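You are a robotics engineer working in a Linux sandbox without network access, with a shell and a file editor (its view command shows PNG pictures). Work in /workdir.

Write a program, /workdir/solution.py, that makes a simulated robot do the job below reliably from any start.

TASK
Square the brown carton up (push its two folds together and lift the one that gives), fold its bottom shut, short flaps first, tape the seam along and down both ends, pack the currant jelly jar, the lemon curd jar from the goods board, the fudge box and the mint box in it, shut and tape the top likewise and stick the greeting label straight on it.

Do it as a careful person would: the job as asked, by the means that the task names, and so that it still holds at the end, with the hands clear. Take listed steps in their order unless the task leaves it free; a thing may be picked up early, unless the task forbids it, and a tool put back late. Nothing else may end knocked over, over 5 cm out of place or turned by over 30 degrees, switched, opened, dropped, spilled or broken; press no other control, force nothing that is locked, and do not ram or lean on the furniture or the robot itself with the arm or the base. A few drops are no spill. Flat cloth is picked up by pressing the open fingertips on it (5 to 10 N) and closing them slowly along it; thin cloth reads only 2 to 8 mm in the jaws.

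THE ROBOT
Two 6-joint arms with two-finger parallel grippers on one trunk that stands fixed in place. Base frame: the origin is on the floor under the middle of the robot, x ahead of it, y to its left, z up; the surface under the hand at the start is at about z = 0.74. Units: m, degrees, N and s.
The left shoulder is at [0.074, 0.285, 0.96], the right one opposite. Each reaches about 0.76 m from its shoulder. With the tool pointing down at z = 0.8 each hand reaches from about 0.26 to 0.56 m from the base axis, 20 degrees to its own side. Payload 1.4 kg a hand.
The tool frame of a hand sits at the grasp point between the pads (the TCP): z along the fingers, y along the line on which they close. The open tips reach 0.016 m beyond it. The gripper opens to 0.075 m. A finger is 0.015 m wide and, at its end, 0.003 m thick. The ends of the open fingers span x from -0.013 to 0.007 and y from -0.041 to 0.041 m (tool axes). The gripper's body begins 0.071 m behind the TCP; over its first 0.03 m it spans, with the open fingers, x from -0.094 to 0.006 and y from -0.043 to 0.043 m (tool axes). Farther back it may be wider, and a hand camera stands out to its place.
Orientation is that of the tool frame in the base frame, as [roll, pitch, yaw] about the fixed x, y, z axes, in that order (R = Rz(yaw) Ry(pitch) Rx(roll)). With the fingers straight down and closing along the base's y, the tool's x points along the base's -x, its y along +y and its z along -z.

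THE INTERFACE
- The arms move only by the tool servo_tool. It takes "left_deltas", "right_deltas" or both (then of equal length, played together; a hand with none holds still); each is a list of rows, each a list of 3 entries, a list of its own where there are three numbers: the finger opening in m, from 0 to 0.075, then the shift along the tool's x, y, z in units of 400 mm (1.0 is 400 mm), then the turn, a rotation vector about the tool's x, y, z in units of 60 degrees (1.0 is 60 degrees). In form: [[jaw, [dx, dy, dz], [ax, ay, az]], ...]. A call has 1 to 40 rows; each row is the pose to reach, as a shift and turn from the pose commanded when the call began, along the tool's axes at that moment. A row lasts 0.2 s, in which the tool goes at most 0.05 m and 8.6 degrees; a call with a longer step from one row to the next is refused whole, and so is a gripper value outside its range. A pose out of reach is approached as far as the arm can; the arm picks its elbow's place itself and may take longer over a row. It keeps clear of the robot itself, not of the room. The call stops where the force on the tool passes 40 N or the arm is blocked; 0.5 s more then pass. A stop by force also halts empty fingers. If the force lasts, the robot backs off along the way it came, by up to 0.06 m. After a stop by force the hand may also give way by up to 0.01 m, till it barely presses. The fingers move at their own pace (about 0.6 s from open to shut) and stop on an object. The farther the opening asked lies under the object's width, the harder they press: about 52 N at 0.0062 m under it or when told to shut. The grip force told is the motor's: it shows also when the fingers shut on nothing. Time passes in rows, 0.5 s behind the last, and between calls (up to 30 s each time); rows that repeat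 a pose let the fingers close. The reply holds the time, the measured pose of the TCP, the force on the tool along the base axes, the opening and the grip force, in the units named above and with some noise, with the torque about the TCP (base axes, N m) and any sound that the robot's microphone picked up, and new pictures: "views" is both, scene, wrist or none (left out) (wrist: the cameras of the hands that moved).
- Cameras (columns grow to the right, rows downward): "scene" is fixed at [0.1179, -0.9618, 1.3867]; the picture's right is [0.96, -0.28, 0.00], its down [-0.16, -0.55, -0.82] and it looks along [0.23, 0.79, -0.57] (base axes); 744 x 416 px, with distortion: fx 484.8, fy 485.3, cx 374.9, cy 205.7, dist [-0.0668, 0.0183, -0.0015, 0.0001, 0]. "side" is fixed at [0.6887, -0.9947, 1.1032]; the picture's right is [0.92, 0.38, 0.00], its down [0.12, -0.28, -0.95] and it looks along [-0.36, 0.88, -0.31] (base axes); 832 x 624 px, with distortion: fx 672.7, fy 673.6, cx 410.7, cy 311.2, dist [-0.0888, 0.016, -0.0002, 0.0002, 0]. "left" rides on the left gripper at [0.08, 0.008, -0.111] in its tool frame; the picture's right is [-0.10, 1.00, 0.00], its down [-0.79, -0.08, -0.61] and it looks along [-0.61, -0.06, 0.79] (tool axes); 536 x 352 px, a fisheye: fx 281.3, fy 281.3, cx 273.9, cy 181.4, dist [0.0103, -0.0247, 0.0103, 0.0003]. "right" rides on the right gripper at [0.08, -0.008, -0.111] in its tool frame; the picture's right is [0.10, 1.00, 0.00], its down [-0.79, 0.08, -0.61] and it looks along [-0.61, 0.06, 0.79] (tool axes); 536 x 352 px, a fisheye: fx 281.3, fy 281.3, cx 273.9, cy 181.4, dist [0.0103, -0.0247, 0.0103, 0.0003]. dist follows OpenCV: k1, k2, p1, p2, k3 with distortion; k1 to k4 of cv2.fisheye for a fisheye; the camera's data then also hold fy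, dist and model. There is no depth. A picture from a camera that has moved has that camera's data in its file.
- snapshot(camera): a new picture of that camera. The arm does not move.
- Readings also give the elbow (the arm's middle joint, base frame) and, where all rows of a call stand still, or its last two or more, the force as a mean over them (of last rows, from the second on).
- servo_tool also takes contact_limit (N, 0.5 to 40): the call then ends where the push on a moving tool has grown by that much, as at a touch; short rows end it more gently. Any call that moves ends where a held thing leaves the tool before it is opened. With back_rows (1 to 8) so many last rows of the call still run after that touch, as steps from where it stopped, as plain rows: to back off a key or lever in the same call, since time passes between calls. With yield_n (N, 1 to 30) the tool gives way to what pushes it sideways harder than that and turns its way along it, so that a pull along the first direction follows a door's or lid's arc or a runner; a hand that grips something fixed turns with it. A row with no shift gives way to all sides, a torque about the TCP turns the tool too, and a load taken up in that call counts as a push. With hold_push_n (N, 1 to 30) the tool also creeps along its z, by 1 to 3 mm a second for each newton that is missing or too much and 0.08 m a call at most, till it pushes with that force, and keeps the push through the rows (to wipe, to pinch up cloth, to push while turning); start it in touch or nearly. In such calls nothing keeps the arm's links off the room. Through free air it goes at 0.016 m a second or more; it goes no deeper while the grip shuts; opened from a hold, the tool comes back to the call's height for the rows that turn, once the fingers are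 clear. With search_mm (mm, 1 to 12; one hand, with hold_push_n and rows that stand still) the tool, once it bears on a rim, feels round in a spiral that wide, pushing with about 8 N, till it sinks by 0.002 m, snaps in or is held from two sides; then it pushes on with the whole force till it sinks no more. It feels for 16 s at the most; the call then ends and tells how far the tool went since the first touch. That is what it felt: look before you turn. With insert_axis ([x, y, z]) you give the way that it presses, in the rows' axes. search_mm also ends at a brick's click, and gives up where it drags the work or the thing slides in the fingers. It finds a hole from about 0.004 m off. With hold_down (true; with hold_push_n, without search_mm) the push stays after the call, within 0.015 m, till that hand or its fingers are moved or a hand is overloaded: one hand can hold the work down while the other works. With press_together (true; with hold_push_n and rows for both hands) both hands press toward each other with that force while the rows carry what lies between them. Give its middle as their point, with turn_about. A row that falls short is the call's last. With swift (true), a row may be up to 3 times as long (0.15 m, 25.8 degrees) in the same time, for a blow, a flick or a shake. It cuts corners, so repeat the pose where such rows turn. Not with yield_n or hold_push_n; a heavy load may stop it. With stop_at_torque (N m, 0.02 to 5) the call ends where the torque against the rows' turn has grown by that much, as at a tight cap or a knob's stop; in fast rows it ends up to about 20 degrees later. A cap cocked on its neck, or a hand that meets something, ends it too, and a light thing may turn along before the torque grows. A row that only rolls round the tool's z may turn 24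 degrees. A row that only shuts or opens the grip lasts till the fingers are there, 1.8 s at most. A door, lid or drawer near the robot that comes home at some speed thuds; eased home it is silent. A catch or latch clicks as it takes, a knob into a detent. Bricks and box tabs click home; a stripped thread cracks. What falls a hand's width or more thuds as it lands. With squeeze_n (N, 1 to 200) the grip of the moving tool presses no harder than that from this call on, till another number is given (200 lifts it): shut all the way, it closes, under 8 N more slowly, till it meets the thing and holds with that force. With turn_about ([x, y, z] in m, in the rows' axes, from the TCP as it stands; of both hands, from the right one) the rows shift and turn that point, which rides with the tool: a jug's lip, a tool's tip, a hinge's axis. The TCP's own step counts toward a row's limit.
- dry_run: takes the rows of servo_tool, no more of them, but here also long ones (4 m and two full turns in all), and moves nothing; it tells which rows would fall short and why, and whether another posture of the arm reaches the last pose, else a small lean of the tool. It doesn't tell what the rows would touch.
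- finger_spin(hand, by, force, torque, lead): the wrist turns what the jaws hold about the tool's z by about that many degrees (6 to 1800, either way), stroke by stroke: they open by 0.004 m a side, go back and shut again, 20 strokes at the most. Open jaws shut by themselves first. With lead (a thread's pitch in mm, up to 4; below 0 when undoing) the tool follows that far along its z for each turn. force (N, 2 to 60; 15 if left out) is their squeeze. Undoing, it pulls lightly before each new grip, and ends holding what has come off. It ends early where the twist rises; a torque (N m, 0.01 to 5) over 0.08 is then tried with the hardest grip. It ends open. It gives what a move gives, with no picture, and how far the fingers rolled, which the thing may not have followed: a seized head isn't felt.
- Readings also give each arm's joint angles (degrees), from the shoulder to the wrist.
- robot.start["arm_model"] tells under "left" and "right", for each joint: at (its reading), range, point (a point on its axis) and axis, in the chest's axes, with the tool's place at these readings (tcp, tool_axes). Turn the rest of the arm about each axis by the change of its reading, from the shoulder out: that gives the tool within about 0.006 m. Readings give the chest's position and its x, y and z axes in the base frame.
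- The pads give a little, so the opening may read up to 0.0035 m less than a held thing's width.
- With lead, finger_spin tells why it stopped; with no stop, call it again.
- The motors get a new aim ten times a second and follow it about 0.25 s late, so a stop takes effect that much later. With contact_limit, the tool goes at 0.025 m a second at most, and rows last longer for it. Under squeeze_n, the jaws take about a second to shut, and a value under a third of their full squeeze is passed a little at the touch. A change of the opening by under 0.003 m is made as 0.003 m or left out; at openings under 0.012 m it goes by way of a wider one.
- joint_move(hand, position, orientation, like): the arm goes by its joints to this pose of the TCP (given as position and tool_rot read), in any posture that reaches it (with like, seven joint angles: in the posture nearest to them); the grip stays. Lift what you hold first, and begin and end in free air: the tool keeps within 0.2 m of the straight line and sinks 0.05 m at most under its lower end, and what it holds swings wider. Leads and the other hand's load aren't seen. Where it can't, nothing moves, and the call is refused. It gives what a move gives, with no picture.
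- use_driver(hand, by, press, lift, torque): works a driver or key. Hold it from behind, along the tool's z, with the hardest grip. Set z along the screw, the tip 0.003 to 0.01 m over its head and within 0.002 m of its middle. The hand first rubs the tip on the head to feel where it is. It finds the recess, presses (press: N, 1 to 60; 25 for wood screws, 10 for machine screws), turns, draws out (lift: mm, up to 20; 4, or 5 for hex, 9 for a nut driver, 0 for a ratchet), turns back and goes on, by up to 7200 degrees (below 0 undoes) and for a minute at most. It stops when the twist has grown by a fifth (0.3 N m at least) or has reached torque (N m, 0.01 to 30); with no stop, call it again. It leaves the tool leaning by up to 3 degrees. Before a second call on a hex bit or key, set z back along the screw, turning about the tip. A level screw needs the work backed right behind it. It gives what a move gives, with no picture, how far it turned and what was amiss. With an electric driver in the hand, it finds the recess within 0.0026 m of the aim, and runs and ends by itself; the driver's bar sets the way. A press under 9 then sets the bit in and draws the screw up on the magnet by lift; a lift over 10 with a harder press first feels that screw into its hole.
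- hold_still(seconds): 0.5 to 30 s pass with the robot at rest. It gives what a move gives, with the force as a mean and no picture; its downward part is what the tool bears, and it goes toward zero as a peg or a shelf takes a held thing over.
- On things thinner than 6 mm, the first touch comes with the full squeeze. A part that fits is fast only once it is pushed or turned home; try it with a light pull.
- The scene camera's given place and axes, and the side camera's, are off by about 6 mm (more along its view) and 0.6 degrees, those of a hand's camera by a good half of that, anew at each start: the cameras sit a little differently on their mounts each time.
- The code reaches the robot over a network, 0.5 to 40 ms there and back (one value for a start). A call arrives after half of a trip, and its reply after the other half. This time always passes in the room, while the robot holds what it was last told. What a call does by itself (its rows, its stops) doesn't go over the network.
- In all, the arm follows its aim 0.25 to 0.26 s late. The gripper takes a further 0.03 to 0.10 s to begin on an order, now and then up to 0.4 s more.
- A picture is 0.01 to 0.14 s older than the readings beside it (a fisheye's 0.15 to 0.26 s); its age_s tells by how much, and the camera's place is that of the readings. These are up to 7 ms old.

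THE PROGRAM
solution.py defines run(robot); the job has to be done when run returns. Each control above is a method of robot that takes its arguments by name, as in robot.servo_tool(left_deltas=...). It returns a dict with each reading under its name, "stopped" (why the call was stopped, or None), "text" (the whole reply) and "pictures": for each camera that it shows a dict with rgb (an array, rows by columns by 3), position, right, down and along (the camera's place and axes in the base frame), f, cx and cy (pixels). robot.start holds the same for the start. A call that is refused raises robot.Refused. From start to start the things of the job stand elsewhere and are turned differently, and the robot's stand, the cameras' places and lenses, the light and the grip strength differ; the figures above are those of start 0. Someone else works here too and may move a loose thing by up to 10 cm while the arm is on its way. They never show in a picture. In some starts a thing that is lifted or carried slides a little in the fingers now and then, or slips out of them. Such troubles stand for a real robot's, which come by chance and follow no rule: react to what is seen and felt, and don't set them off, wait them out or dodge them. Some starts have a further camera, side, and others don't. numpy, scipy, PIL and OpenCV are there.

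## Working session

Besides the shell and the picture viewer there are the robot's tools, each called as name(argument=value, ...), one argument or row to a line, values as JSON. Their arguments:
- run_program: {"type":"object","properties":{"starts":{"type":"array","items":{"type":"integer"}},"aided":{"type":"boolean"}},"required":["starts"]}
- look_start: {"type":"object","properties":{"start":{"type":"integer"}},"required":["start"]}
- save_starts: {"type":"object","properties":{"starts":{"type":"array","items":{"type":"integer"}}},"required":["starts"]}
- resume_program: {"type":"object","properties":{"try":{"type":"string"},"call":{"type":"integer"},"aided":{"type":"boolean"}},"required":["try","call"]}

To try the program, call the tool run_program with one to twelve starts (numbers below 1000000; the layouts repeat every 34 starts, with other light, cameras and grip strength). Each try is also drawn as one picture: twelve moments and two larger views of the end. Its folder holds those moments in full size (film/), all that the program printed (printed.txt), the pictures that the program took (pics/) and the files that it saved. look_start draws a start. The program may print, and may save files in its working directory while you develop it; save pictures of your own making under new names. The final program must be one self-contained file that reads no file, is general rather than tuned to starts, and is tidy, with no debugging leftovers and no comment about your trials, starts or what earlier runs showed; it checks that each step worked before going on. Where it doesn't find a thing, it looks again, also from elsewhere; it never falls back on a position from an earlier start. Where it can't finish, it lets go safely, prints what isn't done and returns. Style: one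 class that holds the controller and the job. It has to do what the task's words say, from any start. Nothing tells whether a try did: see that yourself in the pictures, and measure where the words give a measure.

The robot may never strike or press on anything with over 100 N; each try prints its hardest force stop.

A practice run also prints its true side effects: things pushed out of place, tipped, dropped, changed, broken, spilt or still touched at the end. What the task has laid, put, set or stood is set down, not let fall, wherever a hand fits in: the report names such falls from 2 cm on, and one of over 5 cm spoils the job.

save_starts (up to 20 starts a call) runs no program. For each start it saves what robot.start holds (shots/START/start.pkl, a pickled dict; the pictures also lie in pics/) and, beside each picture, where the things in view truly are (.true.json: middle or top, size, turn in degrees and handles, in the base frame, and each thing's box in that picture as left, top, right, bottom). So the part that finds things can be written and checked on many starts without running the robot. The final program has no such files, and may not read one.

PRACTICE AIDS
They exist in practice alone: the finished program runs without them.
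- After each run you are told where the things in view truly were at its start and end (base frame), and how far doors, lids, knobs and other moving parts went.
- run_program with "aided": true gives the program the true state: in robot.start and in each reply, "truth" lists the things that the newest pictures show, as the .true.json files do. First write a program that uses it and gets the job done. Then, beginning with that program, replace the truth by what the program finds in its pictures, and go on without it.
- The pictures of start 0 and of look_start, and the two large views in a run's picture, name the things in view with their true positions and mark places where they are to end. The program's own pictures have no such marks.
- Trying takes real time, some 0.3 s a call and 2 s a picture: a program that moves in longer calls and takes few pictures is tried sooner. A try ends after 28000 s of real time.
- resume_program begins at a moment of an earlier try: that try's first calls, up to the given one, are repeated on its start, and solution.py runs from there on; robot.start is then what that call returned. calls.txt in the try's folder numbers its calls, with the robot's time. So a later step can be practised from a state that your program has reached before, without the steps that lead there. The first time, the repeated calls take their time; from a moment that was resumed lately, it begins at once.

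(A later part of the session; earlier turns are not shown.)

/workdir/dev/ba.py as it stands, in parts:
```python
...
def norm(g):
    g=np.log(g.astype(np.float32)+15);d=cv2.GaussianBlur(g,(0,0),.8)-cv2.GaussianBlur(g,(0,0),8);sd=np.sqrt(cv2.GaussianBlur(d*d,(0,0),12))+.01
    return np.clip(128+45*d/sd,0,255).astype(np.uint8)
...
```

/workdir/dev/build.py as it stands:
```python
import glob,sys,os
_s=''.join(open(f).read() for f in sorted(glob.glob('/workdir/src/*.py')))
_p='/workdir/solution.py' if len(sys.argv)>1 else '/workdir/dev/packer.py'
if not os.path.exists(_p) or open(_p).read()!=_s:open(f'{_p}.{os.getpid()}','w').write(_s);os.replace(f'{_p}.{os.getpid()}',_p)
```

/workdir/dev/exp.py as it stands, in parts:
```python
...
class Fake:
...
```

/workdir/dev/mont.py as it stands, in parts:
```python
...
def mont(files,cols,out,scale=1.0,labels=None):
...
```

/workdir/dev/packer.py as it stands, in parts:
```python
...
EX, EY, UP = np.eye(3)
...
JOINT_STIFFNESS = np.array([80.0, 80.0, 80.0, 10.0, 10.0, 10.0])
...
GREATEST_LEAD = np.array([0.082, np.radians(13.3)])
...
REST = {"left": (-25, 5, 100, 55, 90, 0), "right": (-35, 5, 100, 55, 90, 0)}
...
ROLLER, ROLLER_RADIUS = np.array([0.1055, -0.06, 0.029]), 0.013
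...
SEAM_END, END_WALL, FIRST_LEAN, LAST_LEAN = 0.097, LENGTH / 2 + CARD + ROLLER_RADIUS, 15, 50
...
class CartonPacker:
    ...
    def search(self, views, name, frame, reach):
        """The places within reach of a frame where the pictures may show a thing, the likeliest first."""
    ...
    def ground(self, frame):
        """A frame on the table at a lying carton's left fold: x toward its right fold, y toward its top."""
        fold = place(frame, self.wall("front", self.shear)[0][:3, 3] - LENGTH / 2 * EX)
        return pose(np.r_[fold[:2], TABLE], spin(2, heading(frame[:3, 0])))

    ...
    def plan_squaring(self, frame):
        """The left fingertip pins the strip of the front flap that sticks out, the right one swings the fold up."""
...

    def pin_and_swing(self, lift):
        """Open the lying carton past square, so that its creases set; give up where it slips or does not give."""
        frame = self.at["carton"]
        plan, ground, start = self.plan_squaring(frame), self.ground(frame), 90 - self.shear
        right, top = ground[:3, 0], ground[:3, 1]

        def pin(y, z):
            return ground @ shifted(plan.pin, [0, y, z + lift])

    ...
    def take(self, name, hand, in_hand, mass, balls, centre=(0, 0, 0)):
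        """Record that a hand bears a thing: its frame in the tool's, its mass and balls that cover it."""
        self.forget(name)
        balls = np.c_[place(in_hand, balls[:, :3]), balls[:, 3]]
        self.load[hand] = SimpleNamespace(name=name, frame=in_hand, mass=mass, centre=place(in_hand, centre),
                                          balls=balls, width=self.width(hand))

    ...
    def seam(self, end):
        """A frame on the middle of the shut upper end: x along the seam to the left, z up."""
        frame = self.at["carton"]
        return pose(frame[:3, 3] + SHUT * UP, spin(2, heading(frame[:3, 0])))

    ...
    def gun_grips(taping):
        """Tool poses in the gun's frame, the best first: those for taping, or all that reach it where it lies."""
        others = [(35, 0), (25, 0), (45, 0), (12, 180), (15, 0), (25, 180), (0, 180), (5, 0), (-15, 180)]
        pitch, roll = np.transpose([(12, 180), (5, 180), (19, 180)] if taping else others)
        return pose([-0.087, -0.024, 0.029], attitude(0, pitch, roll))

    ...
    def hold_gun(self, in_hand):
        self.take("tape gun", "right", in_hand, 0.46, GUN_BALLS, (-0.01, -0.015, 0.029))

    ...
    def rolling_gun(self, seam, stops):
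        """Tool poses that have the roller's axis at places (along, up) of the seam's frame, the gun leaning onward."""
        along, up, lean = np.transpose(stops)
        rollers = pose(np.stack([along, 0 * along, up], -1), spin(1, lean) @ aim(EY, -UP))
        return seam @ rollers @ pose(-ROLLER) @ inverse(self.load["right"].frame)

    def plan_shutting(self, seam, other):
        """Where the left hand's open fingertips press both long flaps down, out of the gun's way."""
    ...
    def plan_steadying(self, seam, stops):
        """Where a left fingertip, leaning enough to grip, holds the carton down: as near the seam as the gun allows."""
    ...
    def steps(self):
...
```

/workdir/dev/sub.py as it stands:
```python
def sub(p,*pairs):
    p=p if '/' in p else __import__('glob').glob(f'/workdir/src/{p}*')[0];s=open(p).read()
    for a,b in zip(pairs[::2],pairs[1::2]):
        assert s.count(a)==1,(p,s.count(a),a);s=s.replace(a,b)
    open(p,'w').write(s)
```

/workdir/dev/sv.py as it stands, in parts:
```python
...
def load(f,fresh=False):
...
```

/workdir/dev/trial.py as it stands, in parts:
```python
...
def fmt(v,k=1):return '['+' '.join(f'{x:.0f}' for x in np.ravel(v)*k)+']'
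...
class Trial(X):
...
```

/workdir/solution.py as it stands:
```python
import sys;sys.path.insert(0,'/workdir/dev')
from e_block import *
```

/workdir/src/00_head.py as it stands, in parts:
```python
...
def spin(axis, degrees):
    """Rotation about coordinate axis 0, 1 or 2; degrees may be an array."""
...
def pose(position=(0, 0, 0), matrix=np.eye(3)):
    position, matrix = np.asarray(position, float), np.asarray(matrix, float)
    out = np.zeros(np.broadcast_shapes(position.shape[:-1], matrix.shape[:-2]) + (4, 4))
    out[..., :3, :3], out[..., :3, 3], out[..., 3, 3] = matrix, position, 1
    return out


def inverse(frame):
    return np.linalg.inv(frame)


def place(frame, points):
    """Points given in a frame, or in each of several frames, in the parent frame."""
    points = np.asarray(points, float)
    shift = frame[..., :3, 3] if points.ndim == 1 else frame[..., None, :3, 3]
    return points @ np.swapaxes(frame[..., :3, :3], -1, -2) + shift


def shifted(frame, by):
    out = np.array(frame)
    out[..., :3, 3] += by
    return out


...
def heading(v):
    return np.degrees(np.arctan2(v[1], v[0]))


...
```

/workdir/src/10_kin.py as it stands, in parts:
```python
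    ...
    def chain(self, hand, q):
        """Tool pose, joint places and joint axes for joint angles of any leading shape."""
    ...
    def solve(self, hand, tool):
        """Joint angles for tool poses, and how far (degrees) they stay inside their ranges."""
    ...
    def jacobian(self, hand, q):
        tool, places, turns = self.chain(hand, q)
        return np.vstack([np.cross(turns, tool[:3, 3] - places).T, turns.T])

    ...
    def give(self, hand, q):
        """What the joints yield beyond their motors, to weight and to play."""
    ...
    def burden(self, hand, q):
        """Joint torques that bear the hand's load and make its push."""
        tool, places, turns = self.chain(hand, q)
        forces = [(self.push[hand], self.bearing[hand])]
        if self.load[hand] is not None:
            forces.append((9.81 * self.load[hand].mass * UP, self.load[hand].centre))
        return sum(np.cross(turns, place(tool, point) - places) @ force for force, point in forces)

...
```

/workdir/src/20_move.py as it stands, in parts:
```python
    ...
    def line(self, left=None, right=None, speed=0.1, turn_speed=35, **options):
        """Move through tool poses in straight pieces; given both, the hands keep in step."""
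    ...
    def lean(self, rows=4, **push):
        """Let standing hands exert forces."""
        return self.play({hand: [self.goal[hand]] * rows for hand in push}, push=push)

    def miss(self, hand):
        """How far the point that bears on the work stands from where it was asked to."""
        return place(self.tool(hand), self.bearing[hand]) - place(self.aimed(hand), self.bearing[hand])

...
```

```bash
cd /workdir
cat > tmp/of2.py <<'E'
import re,glob,numpy as np,collections
D=collections.defaultdict(list)
for f in sorted(glob.glob('runs/087_start*/log.txt')):
    for l in open(f):
        for m in re.finditer(r'([lr])\[[-\d ]+\] e\[([-\d ]+)\] o(\d+)/(\d+) r\d+ w[\d.]+ F\[([-\d ]+)\] q\[([-\d ]+)\]',l):
            F=np.linalg.norm(np.array(m[5].split(),float));D[l.split()[2],m[1]].append((int(m[3]),F))
for k,v in sorted(D.items()):
    v=np.array(v);x=v[:,0]-4*v[:,1]
    if x.max()>34:print(k,len(v),'o',v[:,0].mean().round(),'F',v[:,1].mean().round(1),'x',x.mean().round(),x.std().round(1),x.max().round())
E
python3 tmp/of2.py
cat > tmp/of3.py <<'E'
import sys;sys.path.insert(0,'/workdir/dev')
from trial import *
os.chdir('/workdir/tmp')
for run in ('69','71','72','74'):
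  for ck,end in (('s3','bottom'),('s10','top')):
    b=Trial(Fake(3),f'087_start{run}/{ck}');b.hold_gun(inverse(b.gun_grips(True)[0]));seam=b.seam(end);r=ROLLER_RADIUS
    b.goal['right']=np.radians(REST['right'])
    T={'tack':(b.plan_shutting(seam,b.solve("right", b.rolling_gun(seam, [(0,r,15)]))[0][0]).tool,8.5),
       'first':(b.plan_steadying(seam,[(-END_WALL,-.048,15),(-END_WALL,-.012,15)]).tool,12),
       'last':(b.plan_steadying(seam,[(END_WALL+.012,-.012,50),(END_WALL,-.048,50),(END_WALL,-.048,34)]).tool,12)}
    o=''
    for k,(t,f) in T.items():
        q=b.solve('left',t)[0];b.push['left']=-f*UP;lead=b.burden('left',q)/JOINT_STIFFNESS;d=np.linalg.norm((b.jacobian('left',q)@lead).reshape(2,3),axis=1);s=1/max(1,*(d/GREATEST_LEAD))
        o+=f' {k} c{d[0]/f*1e3:.1f} F{f*s:.1f} o{d[0]*s*1e3:.0f} x{(d[0]-.004*f)*s*1e3:.0f} |'
    print(run,end,o)
E
OMP_NUM_THREADS=1 python3 tmp/of3.py
```

```text
('fold_long:1758', 'l') 18 o 52.0 F 6.1 x 27.0 6.4 38.0
('fold_long:1759', 'l') 18 o 50.0 F 7.1 x 21.0 6.9 35.0
('lay_tape:2026', 'l') 7 o 87.0 F 10.3 x 46.0 5.8 52.0
('pin_and_swing:1458', 'l') 9 o 85.0 F 12.8 x 33.0 5.6 41.0
('pinch:2107', 'l') 23 o 50.0 F 9.5 x 12.0 10.4 35.0
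('pinch:2111', 'l') 62 o 51.0 F 7.5 x 21.0 18.3 51.0
('steady:1926', 'l') 14 o 81.0 F 12.3 x 32.0 13.4 50.0
('tack:2000', 'l') 14 o 59.0 F 7.4 x 30.0 3.2 37.0
('tack:2002', 'l') 7 o 85.0 F 9.6 x 47.0 4.5 52.0
('tape_along:1973', 'l') 9 o 85.0 F 8.9 x 49.0 3.8 55.0
('tape_along:1975', 'l') 7 o 86.0 F 10.0 x 46.0 4.6 52.0
('tape_along:1977', 'l') 7 o 85.0 F 9.2 x 49.0 1.8 52.0
('tape_wall:1985', 'l') 26 o 82.0 F 11.5 x 36.0 10.9 55.0
('tape_wall:1987', 'l') 51 o 83.0 F 12.6 x 32.0 7.2 46.0
69 bottom  tack c10.1 F7.6 o77 x46 | first c8.6 F9.4 o80 x43 | last c6.3 F12.0 o75 x27 |
69 top  tack c10.5 F7.6 o80 x49 | first c9.1 F9.0 o82 x46 | last c6.7 F12.0 o81 x33 |
71 bottom  tack c10.1 F7.6 o77 x47 | first c8.2 F9.9 o82 x42 | last c6.3 F12.0 o76 x28 |
71 top  tack c10.3 F7.7 o79 x48 | first c8.4 F9.8 o82 x43 | last c6.5 F12.0 o78 x30 |
72 bottom  tack c9.5 F7.8 o75 x43 | first c7.1 F11.2 o79 x34 | last c5.6 F12.0 o67 x19 |
72 top  tack c10.2 F7.7 o79 x48 | first c9.0 F9.2 o82 x45 | last c6.4 F12.0 o77 x29 |
74 bottom  tack c9.4 F7.8 o74 x43 | first c8.2 F9.3 o76 x39 | last c5.5 F12.0 o66 x18 |
74 top  tack c10.3 F7.7 o79 x48 | first c9.2 F8.9 o82 x46 | last c6.5 F12.0 o78 x30 |
```

```bash
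cd /workdir; grep -E "pin_and_swing:(1455|1458|1464|1470|1478)" runs/087_start69/log.txt | cut -c1-215 | sed -n 7,26p; for s in 71 72 74; do echo $s; grep -E "pin_and_swing:(1455|1458|1464|1470|1478)" runs/087_start$s/log.txt | cut -c1-215 | head -6; done; ls runs/087_start69/pics | sed -n 1,200p | tr '\n' ' ' | cut -c1-1500; cat dev/mont.py
```

```text
[124] 292s pin_and_swing:1455 l[336 -231 750] e[-2 -2 2] o5/0 r0 w0.0 
[126] 294s pin_and_swing:1458 l[336 -228 747] e[-3 -5 2] o85/12 r1 w0.0 F[-0 -1 12] q[-0 5 2 5 -5 1] 
[131] 299s pin_and_swing:1464 r[381 -459 743] e[-2 0 -4] o6/1 r0 w0.0 
[132] 301s pin_and_swing:1470 l[330 -232 744] e[-9 -9 -1] o59/8 r2 w0.0 F[-3 8 13] q[0 5 0 -2 -8 2] r[376 -429 753] e[-7 31 6] o11/2 r6 w0.0 F[2 -1 -1] q[0 -0 1 1 -2 1] 
[135] 304s pin_and_swing:1478 l[337 -226 744] e[-3 -3 -1] o4/1 r1 w0.0 
[168] 383s pin_and_swing:1455 l[368 -210 753] e[-1 -1 4] o7/1 r0 w0.0 
[170] 385s pin_and_swing:1458 l[372 -205 754] e[-0 -3 9] o91/13 r1 w0.0 F[-0 -3 14] q[-0 6 2 3 -7 2] 
[176] 392s pin_and_swing:1464 r[382 -442 743] e[-2 0 -4] o7/1 r0 w0.0 
[177] 394s pin_and_swing:1470 l[369 -205 754] e[-3 -3 9] o76/12 r1 w0.0 F[-4 8 15] q[1 5 2 -5 -12 2] r[383 -442 742] e[-1 0 -4] o40/8 r1 w0.0 F[4 -9 -2] q[2 -1 1 4 -7 2] 
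[178] 395s pin_and_swing:1470 l[368 -206 754] e[-4 -4 9] o75/12 r1 w0.0 F[-2 7 14] q[1 5 2 -5 -11 2] r[384 -442 753] e[1 -2 -14] o48/9 r1 w0.0 F[-1 -8 -6] q[2 -2 1 7 -7 2] 
[179] 396s pin_and_swing:1470 l[363 -215 745] e[-9 -13 -0] o64/9 r3 w0.0 F[-0 4 13] q[1 5 -0 -3 -9 2] r[373 -393 802] e[-11 41 10] o7/1 r9 w0.0 F[1 -1 -2] q[0 -1 -0 0 -0 0] 
[182] 400s pin_and_swing:1478 l[370 -206 747] e[-2 -4 2] o7/1 r1 w0.0 
[237] 538s pin_and_swing:1455 l[447 -217 749] e[-3 -0 3] o7/1 r0 w0.0 
[239] 540s pin_and_swing:1458 l[448 -213 748] e[-3 -2 3] o86/13 r1 w0.0 F[-2 2 11] q[-0 5 1 7 -3 1] 
[244] 545s pin_and_swing:1464 r[499 -452 745] e[2 -5 -1] o7/0 r1 w0.0 
[245] 546s pin_and_swing:1470 l[445 -214 747] e[-7 -3 2] o81/12 r1 w0.0 F[-1 2 13] q[1 5 0 2 -9 2] r[495 -444 744] e[-2 3 -2] o46/9 r1 w0.0 F[0 -6 0] q[2 -0 2 4 -5 2] 
[246] 548s pin_and_swing:1470 l[445 -214 747] e[-7 -3 2] o81/12 r1 w0.0 F[-4 8 13] q[1 5 1 2 -9 2] r[495 -443 762] e[-2 2 -5] o46/10 r1 w0.0 F[3 -7 -2] q[2 -1 1 6 -5 2] 
[247] 549s pin_and_swing:1470 l[443 -216 746] e[-9 -6 1] o80/11 r2 w0.0 F[-2 6 12] q[1 5 1 2 -8 2] r[494 -435 792] e[-2 3 -0] o46/10 r1 w0.0 F[2 -8 -1] q[2 -0 1 5 -6 2] 
[250] 551s pin_and_swing:1470 l[445 -217 744] e[1 -0 -1] o1/0 r0 w0.0 r[492 -426 793] e[0 0 -0] o0/0 r0 w0.0 STOP None
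[253] 554s pin_and_swing:1478 l[445 -217 744] e[1 -0 -1] o1/0 r0 w0.0 
71
[35] 82s pin_and_swing:1455 l[350 -185 749] e[-3 1 2] o6/0 r0 w0.0 
[37] 85s pin_and_swing:1458 l[353 -180 751] e[-1 1 6] o86/12 r1 w0.0 F[-0 -2 15] q[-0 5 3 2 -8 2] 
[41] 88s pin_and_swing:1464 r[382 -419 743] e[-3 -1 -3] o6/1 r1 w0.0 
[42] 90s pin_and_swing:1470 l[349 -180 750] e[-5 0 5] o68/11 r1 w0.0 F[-3 7 14] q[1 4 1 -6 -11 2] r[382 -418 744] e[-3 1 -2] o37/8 r1 w0.0 F[2 -7 -2] q[2 -0 1 4 -7 2] 
[43] 91s pin_and_swing:1470 l[349 -180 750] e[-5 0 5] o68/11 r1 w0.0 F[-2 4 14] q[1 4 1 -6 -11 2] r[381 -416 765] e[-3 1 -2] o39/9 r0 w0.0 F[2 -8 -2] q[2 -0 0 5 -7 2] 
[44] 92s pin_and_swing:1470 l[351 -184 750] e[-4 -3 5] o67/11 r1 w0.0 F[-2 6 14] q[1 4 2 -6 -11 2] r[381 -408 795] e[-3 2 3] o39/9 r1 w0.0 F[1 -7 -1] q[2 -0 1 5 -7 2] 
72
[47] 106s pin_and_swing:1455 l[316 -152 750] e[-1 1 -0] o3/1 r0 w0.0 
[49] 108s pin_and_swing:1458 l[322 -152 749] e[-0 -3 4] o82/14 r1 w0.0 F[-1 2 11] q[-0 4 2 8 -1 1] 
[55] 115s pin_and_swing:1464 r[231 -393 745] e[-1 -0 -1] o3/1 r0 w0.0 
[58] 118s pin_and_swing:1470 l[314 -156 745] e[0 0 -0] o0/0 r0 w0.0 r[234 -386 747] e[-0 -0 0] o0/0 r0 w0.0 STOP None
[61] 121s pin_and_swing:1478 l[313 -156 745] e[0 0 -0] o0/0 r0 w0.0 
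[71] 144s pin_and_swing:1455 l[325 -157 747] e[-2 -0 1] o4/0 r0 w0.0 
74
[46] 107s pin_and_swing:1455 l[321 -121 750] e[-1 -1 1] o4/1 r0 w0.0 
[48] 109s pin_and_swing:1458 l[325 -119 748] e[-1 -3 3] o79/13 r0 w0.0 F[-3 3 13] q[-0 4 2 7 -2 1] 
[54] 116s pin_and_swing:1464 r[241 -382 746] e[-2 2 -1] o4/1 r1 w0.0 
[55] 118s pin_and_swing:1470 l[323 -122 748] e[-4 -6 3] o70/13 r1 w0.0 F[0 7 14] q[1 4 1 4 -9 2] r[241 -381 746] e[-2 2 -0] o26/7 r1 w0.0 F[-2 -7 -2] q[1 -0 0 1 -7 2] 
[56] 119s pin_and_swing:1470 l[323 -122 748] e[-4 -6 3] o71/13 r1 w0.0 F[-2 8 15] q[1 4 1 4 -8 2] r[242 -379 767] e[-2 2 0] o29/7 r1 w0.0 F[-1 -8 -2] q[1 -1 0 2 -7 2] 
[57] 120s pin_and_swing:1470 l[323 -123 748] e[-4 -7 3] o69/13 r1 w0.0 F[1 7 13] q[1 4 1 4 -9 2] r[245 -372 797] e[-1 3 4] o29/7 r1 w0.0 F[-1 -8 -2] q[1 -0 1 2 -7 2] 
000_left.json 000_left.png 000_right.json 000_right.png 000_scene.json 000_scene.png 000_side.json 000_side.png 005_left.json 005_left.png 006_right.json 006_right.png 008_left.json 008_left.png 009_right.json 009_right.png 012_left.json 012_left.png 013_right.json 013_right.png 015_left.json 015_left.png 016_right.json 016_right.png 019_left.json 019_left.png 020_right.json 020_right.png 023_left.json 023_left.png 024_right.json 024_right.png 026_left.json 026_left.png 027_right.json 027_right.png 030_left.json 030_left.png 031_right.json 031_right.png 033_left.json 033_left.png 034_right.json 034_right.png 048_left.json 048_left.png 050_right.json 050_right.png 062_left.json 062_left.png 063_right.json 063_right.png 075_left.json 075_left.png 077_right.json 077_right.png 088_left.json 088_left.png 091_right.json 091_right.png 102_left.json 102_left.png 104_right.json 104_right.png 115_left.json 115_left.png 117_right.json 117_right.png 127_left.json 127_left.png 130_right.json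 130_right.png 140_left.json 140_left.png 142_right.json 142_right.png 152_left.json 152_left.png 153_right.json 153_right.png 164_left.json 164_left.png 166_right.json 166_right.png 176_left.json 176_left.png 178_right.json 178_right.png 188_left.json 188_left.png 190_right.json 190_right.png 200_left.json 200_left.png 201_right.json 201_right.png 215_left.json 215_left.png 217_right.json 217_right.png 227_left.json 227_left.png 229_right.json 229_right.png 239_left.json 239_left.png 241_right.json 24
import sys,cv2,numpy as np
def mont(files,cols,out,scale=1.0,labels=None):
    ims=[cv2.imread(f) if isinstance(f,str) else f for f in files]
    ims=[cv2.resize(i,None,fx=scale,fy=scale,interpolation=cv2.INTER_AREA if scale<1 else cv2.INTER_CUBIC) for i in ims]
    h=max(i.shape[0] for i in ims);w=max(i.shape[1] for i in ims)
    rows=(len(ims)+cols-1)//cols
    M=np.zeros((rows*h,cols*w,3),np.uint8)
    for k,i in enumerate(ims):
        r,c=divmod(k,cols); M[r*h:r*h+i.shape[0],c*w:c*w+i.shape[1]]=i
        t=labels[k] if labels else (files[k].replace('/pics','').split('/')[-2][-8:]+'/'+files[k].split('/')[-1][:-4] if isinstance(files[k],str) else str(k))
        cv2.putText(M,t,(c*w+3,r*h+14),0,0.45,(0,0,0),3);cv2.putText(M,t,(c*w+3,r*h+14),0,0.45,(0,255,255),1)
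    cv2.imwrite(out,M)
if __name__=='__main__':
    mont(sys.argv[4:],int(sys.argv[2]),sys.argv[1],float(sys.argv[3]))
```

```bash
cd /workdir; grep -h -B1 "pin_and_swing:1470.*STOP" runs/087_start{69,72}/log.txt | grep "^   " | cut -c1-250; ls runs/087_start69/pics | grep png | sed -n 40,70p | tr '\n' ' '; python3 - <<'E'
import sys;sys.path.insert(0,'dev')
from mont import mont
import cv2
fs=['069:048','069:127','069:176']
import glob
P='runs/087_start69/pics/'
L=sorted(glob.glob(P+'*_left.png'))
print([l[-12:-9] for l in L][:34])
E
```

```text
   [248] stopped in row 1 (left hand): the force on the tool passed its limit at 40 N (the readings are from after the stop); the commanded pose is now the measured one [] [1.4, -0.7, -0.9] [-1.0, 1.2, 0.4]
   [56] stopped in row 5 (left hand): the force on the tool passed its limit at 40 N (the readings are from after the stop); the commanded pose is now the measured one [] [0.2, 0.0, 0.5] [-0.5, 0.9, -0.1]
153_right.png 164_left.png 166_right.png 176_left.png 178_right.png 188_left.png 190_right.png 200_left.png 201_right.png 215_left.png 217_right.png 227_left.png 229_right.png 239_left.png 241_right.png 251_left.png 253_right.png 263_left.png 265_right.png 275_left.png 276_right.png 291_left.png 293_right.png 302_left.png 304_right.png 314_left.png 316_right.png 326_left.png 328_right.png 337_left.png 338_right.png ['000', '005', '008', '012', '015', '019', '023', '026', '030', '033', '048', '062', '075', '088', '102', '115', '127', '140', '152', '164', '176', '188', '200', '215', '227', '239', '251', '263', '275', '291', '302', '314', '326', '337']
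```

```bash
cd /workdir; python3 - <<'E'
import sys;sys.path.insert(0,'dev')
from mont import mont
import cv2,glob,json
P='runs/087_start69/pics/'
out=[];lab=[]
for f in sorted(glob.glob(P+'*_left.json')):
    j=json.load(open(f))
    if j['position'][2]<.87 and int(f[-13:-10])<330 and int(f[-13:-10])>30:
        print(f[-13:-10],j['position']);out.append(cv2.imread(f[:-4]+'png')[90:300,130:430]);lab.append(f[-13:-10])
for s in ('71','74'):
  for f in sorted(glob.glob(f'runs/087_start{s}/pics/*_left.json'))[9:12]:
    j=json.load(open(f))
    if j['position'][2]<.87:out.append(cv2.imread(f[:-4]+'png')[90:300,130:430]);lab.append(s+f[-13:-10])
mont(out,3,'tmp/m.png',1.6,lab)
E
```

```text
062 [0.2797, -0.115, 0.8316]
152 [0.247, -0.1273, 0.8061]
200 [0.2961, -0.1114, 0.837]
275 [0.3579, -0.1069, 0.7927]
```

View /workdir/tmp/m.png

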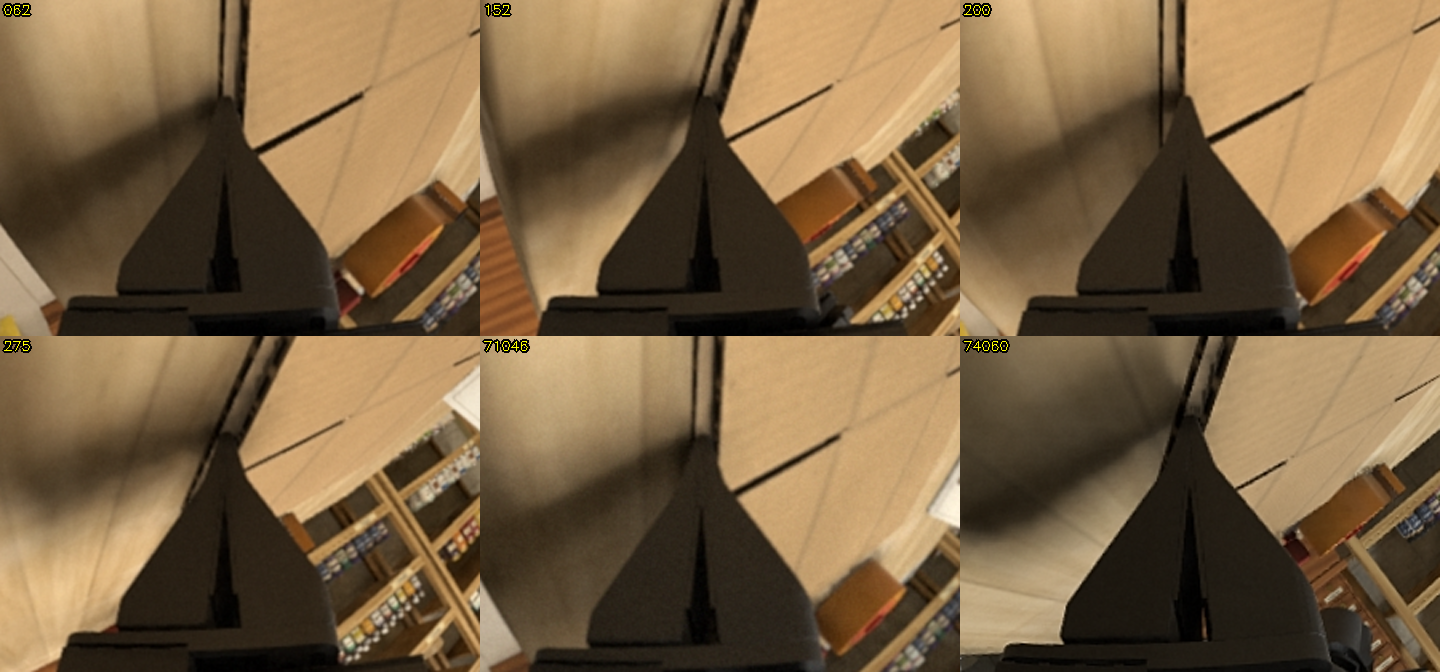

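```bash
cd /workdir; cat > tmp/pins.py <<'E'
import sys,glob,re;sys.path.insert(0,'/workdir/dev')
from trial import *
os.chdir('/workdir/tmp')
for d in sorted(glob.glob('/workdir/runs/0[78][0-9]_start*')):
    if not os.path.exists(d+'/s0.pkl') or not os.path.exists(d+'/log.txt'):continue
    L=open(d+'/log.txt').read().split('\n')
    if not any('pin_and_swing(' in l for l in L):continue
    try:b=Trial(Fake(3),d.split('/')[-1]+'/s0')
    except Exception as e:print(d,e);continue
    F=b.at['carton'].copy();pins=[];stop=''
    for l in L:
        m=re.search(r'(drag|pin_and_swing|recover)\(\d\) \[(\d+) (-?\d+) (\d+)\] (-?\d+) err.*shear (\d+)/(\d+)',l)
        k=re.search(r'pin_and_swing:\d+ l\[(\d+) (-?\d+) (\d+)\] e\[([-\d ]+)\]',l)
        if k:pins.append(k[4]);stop+='S'*('STOP' in l)
        if m:
            G=pose([int(m[2])/1e3,int(m[3])/1e3,F[2,3]],spin(2,int(m[5])-heading(F[:3,0]))@F[:3,:3]) if m[6]=='88' else None
            if m[1]=='pin_and_swing':
                try:
                    b.shear=88;p=b.plan_squaring(F);A=p.pin[:3,:3];z=A[:,2]
                    q=b.solve('left',b.ground(F)@shifted(p.pin,[0,-.123,.007]))[0]
                    print(d[-11:],fmt(F[:2,3],1e3),round(heading(F[:3,0])),'OK  ' if m[7]!='88' else 'FAIL','along',round(place(p.pin,p.corner)[0]*1e3),'lean',round(np.degrees(np.arcsin(z[1]))),'tilt',round(np.degrees(np.arctan2(-z[0],-z[2]))),'up in tool',fmt(A[2],100),'q',fmt(np.degrees(q)),pins[4:6],stop)
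                except Exception as e:print(d,repr(e))
                pins=[];stop=''
            if G is None:break
            F=G
E
OMP_NUM_THREADS=1 python3 tmp/pins.py
```

```text
081_start34 [406 -305] -112 OK   along 80 lean 36 tilt -14 up in tool [-24 57 -78] q [69 54 90 2 106 -43] ['-1 -1 3', '-4 -1 3'] 
081_start36 [453 -291] -98 FAIL along 120 lean 36 tilt -14 up in tool [-24 57 -78] q [71 71 52 28 115 -29] ['-3 -3 2', '-10 -6 -0'] 
081_start36 [466 -271] -106 OK   along 120 lean 36 tilt 0 up in tool [0 59 -81] q [69 68 59 30 117 -43] ['-2 -2 3', '-4 -2 3'] 
081_start39 [458 -257] -101 FAIL along 120 lean 36 tilt 0 up in tool [0 59 -81] q [70 69 57 34 120 -37] ['-4 -1 0', '-7 -1 0'] 
081_start39 [472 -238] -108 OK   along 120 lean 36 tilt 0 up in tool [0 59 -81] q [65 60 76 18 115 -49] ['0 -1 3', '-3 -2 3'] 
081_start42 [482 -139] -89 OK   along 120 lean 36 tilt 0 up in tool [0 59 -81] q [66 56 83 25 122 -28] ['-2 -1 1', '-4 -2 2'] 
082_start36 [454 -291] -98 OK   along 120 lean 36 tilt -14 up in tool [-24 57 -78] q [71 71 52 28 115 -28] ['-3 -3 2', '-6 -3 2'] 
082_start39 [458 -258] -101 OK   along 120 lean 36 tilt 0 up in tool [0 59 -81] q [70 69 56 34 120 -37] ['0 0 4', '-3 0 4'] 
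082_start42 [481 -138] -89 OK   along 120 lean 36 tilt 0 up in tool [0 59 -81] q [66 55 84 25 123 -28] ['-2 -1 1', '-4 -1 2'] 
082_start43 [423 -342] -113 OK   along 120 lean 36 tilt -14 up in tool [-24 57 -78] q [72 67 61 19 108 -41] ['-3 -2 4', '-6 -2 4'] 
084_start36 [453 -290] -98 FAIL along 120 lean 36 tilt -14 up in tool [-24 57 -78] q [71 71 51 29 115 -28] ['-3 -2 2', '-10 -5 0'] 
084_start36 [464 -270] -105 OK   along 120 lean 36 tilt 0 up in tool [0 59 -81] q [69 69 57 31 118 -41] ['-1 -1 2', '-4 -2 3'] 
084_start39 [458 -258] -101 OK   along 120 lean 36 tilt 0 up in tool [0 59 -81] q [70 69 56 34 120 -37] ['1 1 3', '-3 1 3'] 
084_start42 [484 -142] -89 OK   along 120 lean 36 tilt 0 up in tool [0 59 -81] q [66 56 82 26 122 -28] ['-1 0 2', '-3 0 3'] 
084_start43 [424 -341] -112 OK   along 120 lean 36 tilt -14 up in tool [-24 57 -78] q [73 67 59 20 108 -40] ['-2 -3 4', '-5 -4 4'] 
086_start52 [417 -119] -131 OK   along 120 lean 36 tilt 0 up in tool [0 59 -81] q [53 33 135 -23 97 -79] ['-1 -2 2', '-0 -3 3'] 
086_start65 [513 -176] -98 OK   along 120 lean 36 tilt 0 up in tool [0 59 -81] q [62 58 80 19 118 -41] ['-2 -2 1', '-5 -2 3'] 
086_start68 [411 -342] -112 OK   along 100 lean 36 tilt -21 up in tool [-36 55 -76] q [70 59 79 4 103 -39] ['-2 -1 4', '-5 -1 3'] 
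086_start78 [529 -288] -118 OK   along 120 lean 36 tilt 0 up in tool [0 59 -81] q [58 70 58 21 107 -64] ['-0 -1 4', '-3 -2 4'] 
087_start69 [472 -269] -91 FAIL along 120 lean 36 tilt -14 up in tool [-24 57 -78] q [71 74 44 36 118 -22] ['-2 -2 2', '-7 -4 1'] 
087_start69 [464 -267] -82 FAIL along 120 lean 36 tilt -28 up in tool [-47 52 -71] q [73 69 56 22 120 -9] ['-3 -5 2', '-9 -9 -1'] 
087_start69 [490 -263] -90 FAIL along 120 lean 36 tilt -14 up in tool [-24 57 -78] q [69 76 41 37 118 -23] ['-0 -3 9', '-3 -3 9'] 
087_start69 [577 -254] -82 FAIL along 120 lean 36 tilt -35 up in tool [-57 48 -66] q [61 73 52 11 112 -18] ['-3 -2 3', '-7 -3 2'] S
087_start69 [467 -275] -83 OK   along 120 lean 36 tilt -28 up in tool [-47 52 -71] q [72 71 53 23 120 -10] ['-1 -2 2', '-4 -2 2'] 
087_start71 [477 -231] -86 OK   along 120 lean 36 tilt -14 up in tool [-24 57 -78] q [69 71 51 33 120 -19] ['-1 1 6', '-5 0 5'] 
087_start72 [400 -268] -113 FAIL along 100 lean 36 tilt -28 up in tool [-47 52 -71] q [66 45 110 -18 96 -40] ['-0 -3 4', '0 0 -0'] S
087_start72 [413 -257] -115 OK   along 120 lean 36 tilt -21 up in tool [-36 55 -76] q [66 47 103 -10 99 -45] ['-1 -2 3', '-3 -1 2'] 
087_start74 [404 -250] -110 OK   along 80 lean 36 tilt -28 up in tool [-47 52 -71] q [65 42 116 -22 98 -39] ['-1 -3 3', '-4 -6 3'] 
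```

```bash
cd /workdir; sed -n 405,423p runs/087_start69/log.txt | cut -c1-235; echo; grep -A14 "steady:1926" runs/087_start74/log.txt | sed -n 17,30p | cut -c1-235
```

```text
   [479] None ['heard: rip'] [-3.6, 1.2, -1.3] [3.5, -0.9, 1.7]
[479] 1050s tape_along:1973 l[417 -105 939] e[1 1 -1] o1/0 r0 w0.0 r[481 -284 928] e[-5 3 -4] o11/3 r1 w21.8 F[4 -1 2] q[0 -1 -0 -2 -0 -1] rip 
[480] 1052s tape_along:1975 l[417 -105 939] e[1 1 -1] o1/1 r0 w0.0 r[482 -282 929] e[-5 4 -4] o20/5 r1 w21.8 F[3 -1 4] q[0 0 1 3 -1 1] 
   [481] None ['heard: rip, rip, rip, rip'] [-2.7, 1.1, -0.8] [3.4, -0.4, 4.8]
   [482] None ['heard: rip, rip, rip, rip, rip'] [-2.4, 0.6, -0.7] [0.9, -1.8, 2.9]
[482] 1065s tape_along:1976 r[362 -132 928] e[-3 4 -5] o12/3 r1 w21.8 F[1 -2 3] q[0 0 1 0 -1 3] rip rip rip rip rip rip rip rip rip 
[483] 1067s tape_along:1977 l[417 -105 939] e[1 1 -0] o1/1 r0 w0.0 r[365 -136 931] e[-0 -0 -2] o27/5 r0 w21.8 
[484] 1069s lay_tape:2033 r[342 -108 932] e[-1 -1 -1] o25/4 r0 w21.8 
[485] 1070s steady:1924 l[415 -105 929] e[1 2 -3] o3/0 r0 w0.0 
[486] 1071s steady:1925 l[415 -106 921] e[1 1 1] o5/0 r0 w0.0 
[487] 1072s steady:1926 l[414 -108 921] e[-0 -1 2] o79/13 r1 w0.0 F[4 -2 13] q[0 4 3 3 10 -2] 
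[488] 1072s gauge n345 hub [0 -0 0] turn 0.0 roller [0 0 0] truth centre[0 3 1] handle[-127 -21 32]
[489] 1074s lay_tape:2035 r[342 -107 908] e[-0 -1 1] o16/3 r1 w21.8 
[490] 1075s tape_wall:1987 r[350 -113 910] e[0 3 2] o20/3 r1 w21.8 
[491] 1077s tape_wall:1987 l[414 -108 922] e[-0 -0 2] o78/14 r1 w0.0 F[0 -0 11] q[0 4 2 6 9 -2] r[352 -123 911] e[2 -7 3] o25/7 r1 w21.8 F[-2 5 -2] q[-1 -1 -1 -0 4 -6] 
   [492] None ['heard: rip'] [1.9, -2.4, 11.4] [-3.4, 4.5, -2.0]
[492] 1078s tape_wall:1987 l[414 -108 922] e[-1 -0 2] o75/14 r1 w0.0 F[2 -2 11] q[0 4 2 7 8 -2] r[354 -136 915] e[4 -20 7] o25/8 r4 w21.8 F[-3 4 -2] q[-1 -1 -0 0 5 -6] rip 
[493] 1080s tape_wall:1987 l[414 -108 921] e[-1 -0 1] o79/13 r1 w0.0 F[-3 3 13] q[0 5 3 3 10 -2] r[351 -120 909] e[1 -3 1] o23/4 r1 w21.8 
[493] 1080s TROUBLE taping its bottom RuntimeError('the carton gives way under the roller') ['<lambda>:2363', 'tape:2065', 'lay_tape:2036', 'tape_wall:1987', '<genexpr>:1987', 'stamp:1965', 'bear:1958']

[253] 592s steady:1926 l[399 -115 922] e[-0 -2 2] o74/13 r1 w0.0 F[3 -2 14] q[0 4 3 3 11 -2] 
[254] 592s gauge n334 hub [-0 0 0] turn -0.0 roller [0 0 0] truth centre[-3 -0 -2] handle[-130 -24 28]
[255] 594s lay_tape:2035 r[322 -80 908] e[1 1 -0] o17/3 r0 w22.0 
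[256] 595s tape_wall:1987 r[330 -88 910] e[-0 1 2] o21/3 r1 w22.0 
   [257] None ['heard: rip'] [2.0, -3.0, 10.5] [-2.7, 5.5, -2.0]
[257] 596s tape_wall:1987 l[397 -114 923] e[-2 -2 3] o75/14 r1 w0.0 F[2 -3 10] q[0 4 3 5 9 -2] r[332 -93 912] e[3 -4 4] o25/7 r1 w22.0 F[-3 6 -2] q[-1 -1 -0 -0 4 -6] rip 
[258] 598s tape_wall:1985 l[398 -114 922] e[-1 -2 2] o74/13 r1 w0.0 F[-4 2 11] q[0 4 3 2 10 -2] r[331 -91 910] e[1 -2 2] o21/4 r0 w22.0 
[259] 599s tape_wall:1987 r[331 -91 890] e[-0 -0 1] o18/3 r0 w22.0 
   [260] None ['heard: rip'] [0.9, -1.0, 9.7] [-4.2, 3.3, -2.7]
[260] 601s tape_wall:1987 l[396 -114 922] e[-3 -2 3] o75/14 r1 w0.0 F[1 -1 10] q[0 4 2 6 9 -2] r[333 -92 889] e[1 -2 0] o26/8 r1 w22.0 F[-4 3 -3] q[-1 -0 -0 -0 5 -6] rip 
[261] 602s tape_wall:1985 l[396 -114 922] e[-3 -2 2] o74/12 r0 w0.0 F[-6 3 10] q[-0 4 2 3 9 -2] r[332 -93 888] e[1 -2 -1] o20/4 r0 w22.0 
[262] 604s tape_wall:1987 r[332 -90 874] e[1 1 2] o17/3 r1 w22.0 
   [263] None ['heard: rip'] [-3.6, 0.6, 10.4] [-1.5, 4.4, -2.2]
[263] 606s tape_wall:1987 l[397 -113 922] e[-2 -1 2] o75/14 r0 w0.0 F[-4 1 10] q[0 4 2 6 8 -2] r[333 -93 872] e[1 -2 0] o25/8 r1 w22.0 F[-2 4 -2] q[-1 -1 0 -0 5 -6] rip 
```

```bash
cd /workdir; cp -r src tmp/src_087; sed -n 125,226p src/10_kin.py; python3 - <<'E'
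import sys;sys.path.insert(0,'/workdir/dev')
from sub import sub
sub('00_','''GREATEST_LEAD = np.array([0.082, np.radians(13.3)])
''','''GREATEST_LEAD, LEAD_PER_NEWTON = 0.041, 0.004
''','''        self.jaw = {h: OPEN for h in HANDS}
''','''        self.jaw = {h: OPEN for h in HANDS}
        self.greatest_lead = GREATEST_LEAD
''')
sub('10_','''    def burden(self, hand, q):
        """Joint torques that bear the hand's load and make its push."""
        tool, places, turns = self.chain(hand, q)
        forces = [(self.push[hand], self.bearing[hand])]
        if self.load[hand] is not None:
            forces.append((9.81 * self.load[hand].mass * UP, self.load[hand].centre))
        return sum(np.cross(turns, place(tool, point) - places) @ force for force, point in forces)
''','''    def forces(self, hand):
        """The forces that make a hand's push and bear its load, each with its point of the tool."""
        forces = [(self.push[hand], self.bearing[hand])]
        if self.load[hand] is not None:
            forces.append((9.81 * self.load[hand].mass * UP, self.load[hand].centre))
        return forces

    def burden(self, hand, q):
        """The joint torques that these forces take."""
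        tool, places, turns = self.chain(hand, q)
        return sum(np.cross(turns, place(tool, point) - places) @ force for force, point in self.forces(hand))
''')
sub('20_','''    def command(self, hand, q):
        """The pose to send so that the soft arm comes to rest at the true joint angles q."""
        lead = self.burden(hand, q) / JOINT_STIFFNESS
        strain = np.linalg.norm((self.jacobian(hand, q) @ lead).reshape(2, 3), axis=1) / GREATEST_LEAD
        q = (q - self.offset[hand] - self.give(hand, q) + self.trim[hand] + JOINT_LAG * self.sense[hand]
             + lead / max(1, *strain))
''','''    def strain(self, hand, q):
        """How far the command has to lead a hand to make its forces; over 1, the arm might be taken for blocked."""
        shift = np.linalg.norm(self.jacobian(hand, q)[:3] @ (self.burden(hand, q) / JOINT_STIFFNESS))
        force = np.linalg.norm(sum(force for force, _ in self.forces(hand)))
        return (shift - LEAD_PER_NEWTON * force) / self.greatest_lead

    def command(self, hand, q):
        """The pose to send so that the soft arm comes to rest at the true joint angles q."""
        lead = self.burden(hand, q) / JOINT_STIFFNESS / max(1, self.strain(hand, q))
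        q = q - self.offset[hand] - self.give(hand, q) + self.trim[hand] + JOINT_LAG * self.sense[hand] + lead
''','''            if self.reply["stopped"] or "out of reach" in self.reply["text"]:
''','''            if "blocked" in str(self.reply["stopped"]) and max(self.strain(h, self.goal[h]) for h in rows) > 0.9:
                self.greatest_lead = max(0.9 * self.greatest_lead, 0.7 * GREATEST_LEAD)
            if self.reply["stopped"] or "out of reach" in self.reply["text"]:
''')
sub('76_','''        """Hold the carton down with the left fingertip, more lightly if the robot takes that for a blocked arm."""
        for share in (1, 0.85, 0.7):
''','''        """Hold the carton down with the left fingertip."""
        for attempt in range(3):
''','-share * STEADYING * UP','-STEADYING * UP',
'''        self.line(left=shifted(hold, 0.002 * UP), speed=0.02, hold=3, push={"left": -HOLDING * UP})
        if abs(self.miss("left")[2]) > 0.012:
''','''        went = self.line(left=shifted(hold, 0.002 * UP), speed=0.02, hold=3, push={"left": -HOLDING * UP})
        if not went or abs(self.miss("left")[2]) > 0.012:
''')
sub('70_','''        cost = 0.03 * (0.12 - along) + 0.00003 * np.abs(tilt) + 0.0003 * (lean - 36)
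''','''        stretch = np.maximum(70 - np.degrees(self.solve("left", steps[:, 1])[0][:, 2]), 0)
        cost = 0.03 * (0.12 - along) + 0.00003 * np.abs(tilt) + 0.0003 * (lean - 36) + 0.00012 * stretch
''','''            if worth > 0.004:
''','''            if worth > (0.004 if k else 0.001):
''','''        self.lean(left=-12 * UP)
''','''        pinning = 1.5 * top - 12 * UP
        self.lean(left=pinning)
''','''"left": -12 * UP - (force @ right) * right})''','''"left": pinning - (force @ right) * (right - 0.2 * top)})''')
E
grep -n "pinning" src/70*
```

```text
        p = np.abs((points - box.frame[:3, 3]) @ box.frame[:3, :3]) - box.half
        flat = p[..., :2] + box.rounding
        flat = np.linalg.norm(np.maximum(flat, 0), axis=-1) + np.minimum(flat.max(-1), 0) - box.rounding
        return np.hypot(np.maximum(flat, 0), np.maximum(p[..., 2], 0)) + np.minimum(np.maximum(flat, p[..., 2]), 0)

    def clearance(self, hand, q, jaw=None, skip=0, ignore=(), other=True, extra=()):
        """Least distance of an arm from the obstacles and the other arm; skip leaves out the first balls."""
        centres, radii = self.arm_balls(hand, q, jaw, skip)
        boxes = [box for name, box in self.obstacles.items() if not name.startswith(tuple(ignore))] + list(extra)
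        gap = np.min([(self.distance(centres, box) - radii).min(-1) for box in boxes], 0)
        return gap if other is False else np.minimum(gap, self.apart(hand, centres, radii, other))

    def apart(self, hand, centres, radii, other=True):
        """Least distance of an arm's balls from the other arm, as it stands or at given joint angles."""
        theirs, sizes = self.arm_balls(MATE[hand], self.goal[MATE[hand]] if other is True else other, skip=FINGERTIPS)
        big, large = (radii > 0.009) | (radii < 0.0035), sizes > 0.009
        gaps = np.linalg.norm(centres[..., big, None, :] - theirs[..., None, large, :], axis=-1)
        return (gaps - radii[big, None] - sizes[large]).min((-1, -2)) - 0.01

    def fitting(self, tools, solids, jaw, skip=0):
        """Least distance of the gripper alone from some solids."""
        balls = self.hand_balls(jaw)[skip:]
        centres = place(tools, balls[:, :3])
        return np.min([(self.distance(centres, solid) - balls[:, 3]).min(-1) for solid in solids], 0)

    def choose(self, hand, tools, cost=0.0, enough=0.02, **options):
        """Index and worth (m of clearance, roughly) of the best of several pose sequences [option, step]."""
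        q, margin = self.solve(hand, tools)
        margin = margin.min(-1)
        jump = np.degrees(np.abs(np.diff(q, axis=1)).max((1, 2), initial=0))
        ease = np.minimum(margin - 10, 0) * 0.0012 - 0.2 * (margin < 1.5) - (jump > 120)
        cost, enough = np.broadcast_to(cost, ease.shape), np.broadcast_to(enough, ease.shape)
        hope = ease + enough - cost
        order = np.argsort(-hope)
        best, worth = order[0], -np.inf
        for start in range(0, min(len(order), 1200), 30):
            part = order[start:start + 30]
            if hope[part[0]] <= worth:
                break
            total = ease[part] - cost[part] + np.minimum(self.clearance(hand, q[part], **options).min(-1), enough[part])
            if total.max() > worth:
                best, worth = part[np.argmax(total)], total.max()
        return best, worth + cost[best]

    def stance(self, hand, points, axes=STANCES, cost=0.0, enough=0.015, **options):
        """Of several attitudes, the one in which the shut fingertips best reach a row of points, and its worth."""
        tools = np.stack([tip_at(point, axes) for point in points], 1)
        best, worth = self.choose(hand, tools, cost, enough, **{"jaw": 0, "skip": FINGERTIPS, **options})
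        return axes[best], worth

    def route(self, hand, target, **options):
        """Joint-space corners of a clear way from the present goal to the target joints."""
        ends = np.array([self.goal[hand], target])
        gaps, tips = self.clearance(hand, ends, **options), self.forward(hand, ends)[:, :3, 3]
        low = np.minimum(WORKING_RANGE[:, 0] + self.offset[hand] + [0.05, 0.05, 0.35, 0.05, 0.05, 0.05], ends.min(0))
        high = np.maximum(WORKING_RANGE[:, 1] + self.offset[hand] - 0.05, ends.max(0))
        rng = np.random.default_rng(0)

        def advance(a, b, room):
            """How far the straight way from a to b is clear; close to either end less room will do."""
            q = np.linspace(a, b, int(np.abs(b - a).max() / 0.04) + 2)
            away = np.linalg.norm(self.forward(hand, q)[:, None, :3, 3] - tips, axis=-1)
            want = np.minimum(room, (gaps - 0.002 + 0.15 * away).min(1))
            blocked = np.flatnonzero(self.clearance(hand, q, **options) < want)
            return b if not len(blocked) else q[max(blocked[0] - 2, 0)]

        def backed_off(q, back, up):
            tool = self.forward(hand, q)
            moved, margin = self.solve(hand, shifted(tool, up * UP - back * tool[:3, 2]))
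            return moved if margin > 1 else q

        def searched(room):
            steps = [(0, 0.04), (0.04, 0), (0.03, 0.08), (0.1, 0), (0.04, 0.15), (0.06, 0.24)]
            trees = [[[q]] + [[q, advance(q, backed_off(q, *step), room)] for step in steps] for q in ends]
            for first, last in sorted(itertools.product(*trees), key=lambda ways: len(ways[0]) + len(ways[1])):
                if advance(first[-1], last[-1], room) is last[-1]:
                    return first + last[::-1]
            for turn in range(400):
                wish = np.clip(ends[0] + (ends[1] - ends[0]) * rng.uniform(0, 1, 6) + rng.normal(0, 0.5, 6), low, high)
                for tree in trees[::1 if turn % 2 else -1]:
                    way = min(tree, key=lambda way: np.linalg.norm((way[-1] - wish) * [3, 3, 2, 1, 1, 0.6]))
                    wish, aimed = advance(way[-1], wish, room), wish
                    tree.append(way + [wish])
                if wish is aimed:
                    return trees[0][-1] + trees[1][-1][-2::-1]
            return None

        def tightened(corners, room):
            corners = [q for a, b in zip(corners, corners[1:]) for q in np.linspace(a, b, 5)[:-1]] + corners[-1:]
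            way = [corners.pop(0)]
            while corners:
                last = next(i for i, q in reversed(list(enumerate(corners))) if not i or advance(way[-1], q, room) is q)
                way, corners = way + [corners[last]], corners[last + 1:]
            return way[::-1]

        for room in (0.025, 0.012):
            corners = searched(room)
            if corners:
                for turn in range(4):
                    corners = tightened(corners, room)
                return corners
        raise RuntimeError(f"the {hand} arm has no clear way")
112:        pinning = 1.5 * top - 12 * UP
113:        self.lean(left=pinning)
126:                             push={"right": force, "left": pinning - (force @ right) * (right - 0.2 * top)})
141:        """Open the flat carton into a tube, pinning it a little higher or lower each time that it fails."""
```

```bash
cd /workdir; python3 - <<'E'
import sys;sys.path.insert(0,'/workdir/dev')
from sub import sub
sub('70_','(right - 0.2 * top)','(right + 0.2 * top)')
E
python3 dev/build.py; echo "import sys;sys.path.insert(0,'/workdir/dev')
from trial import *
def run(robot): trial(robot,stop=1)" > solution.py
```

```text
(no output)
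```

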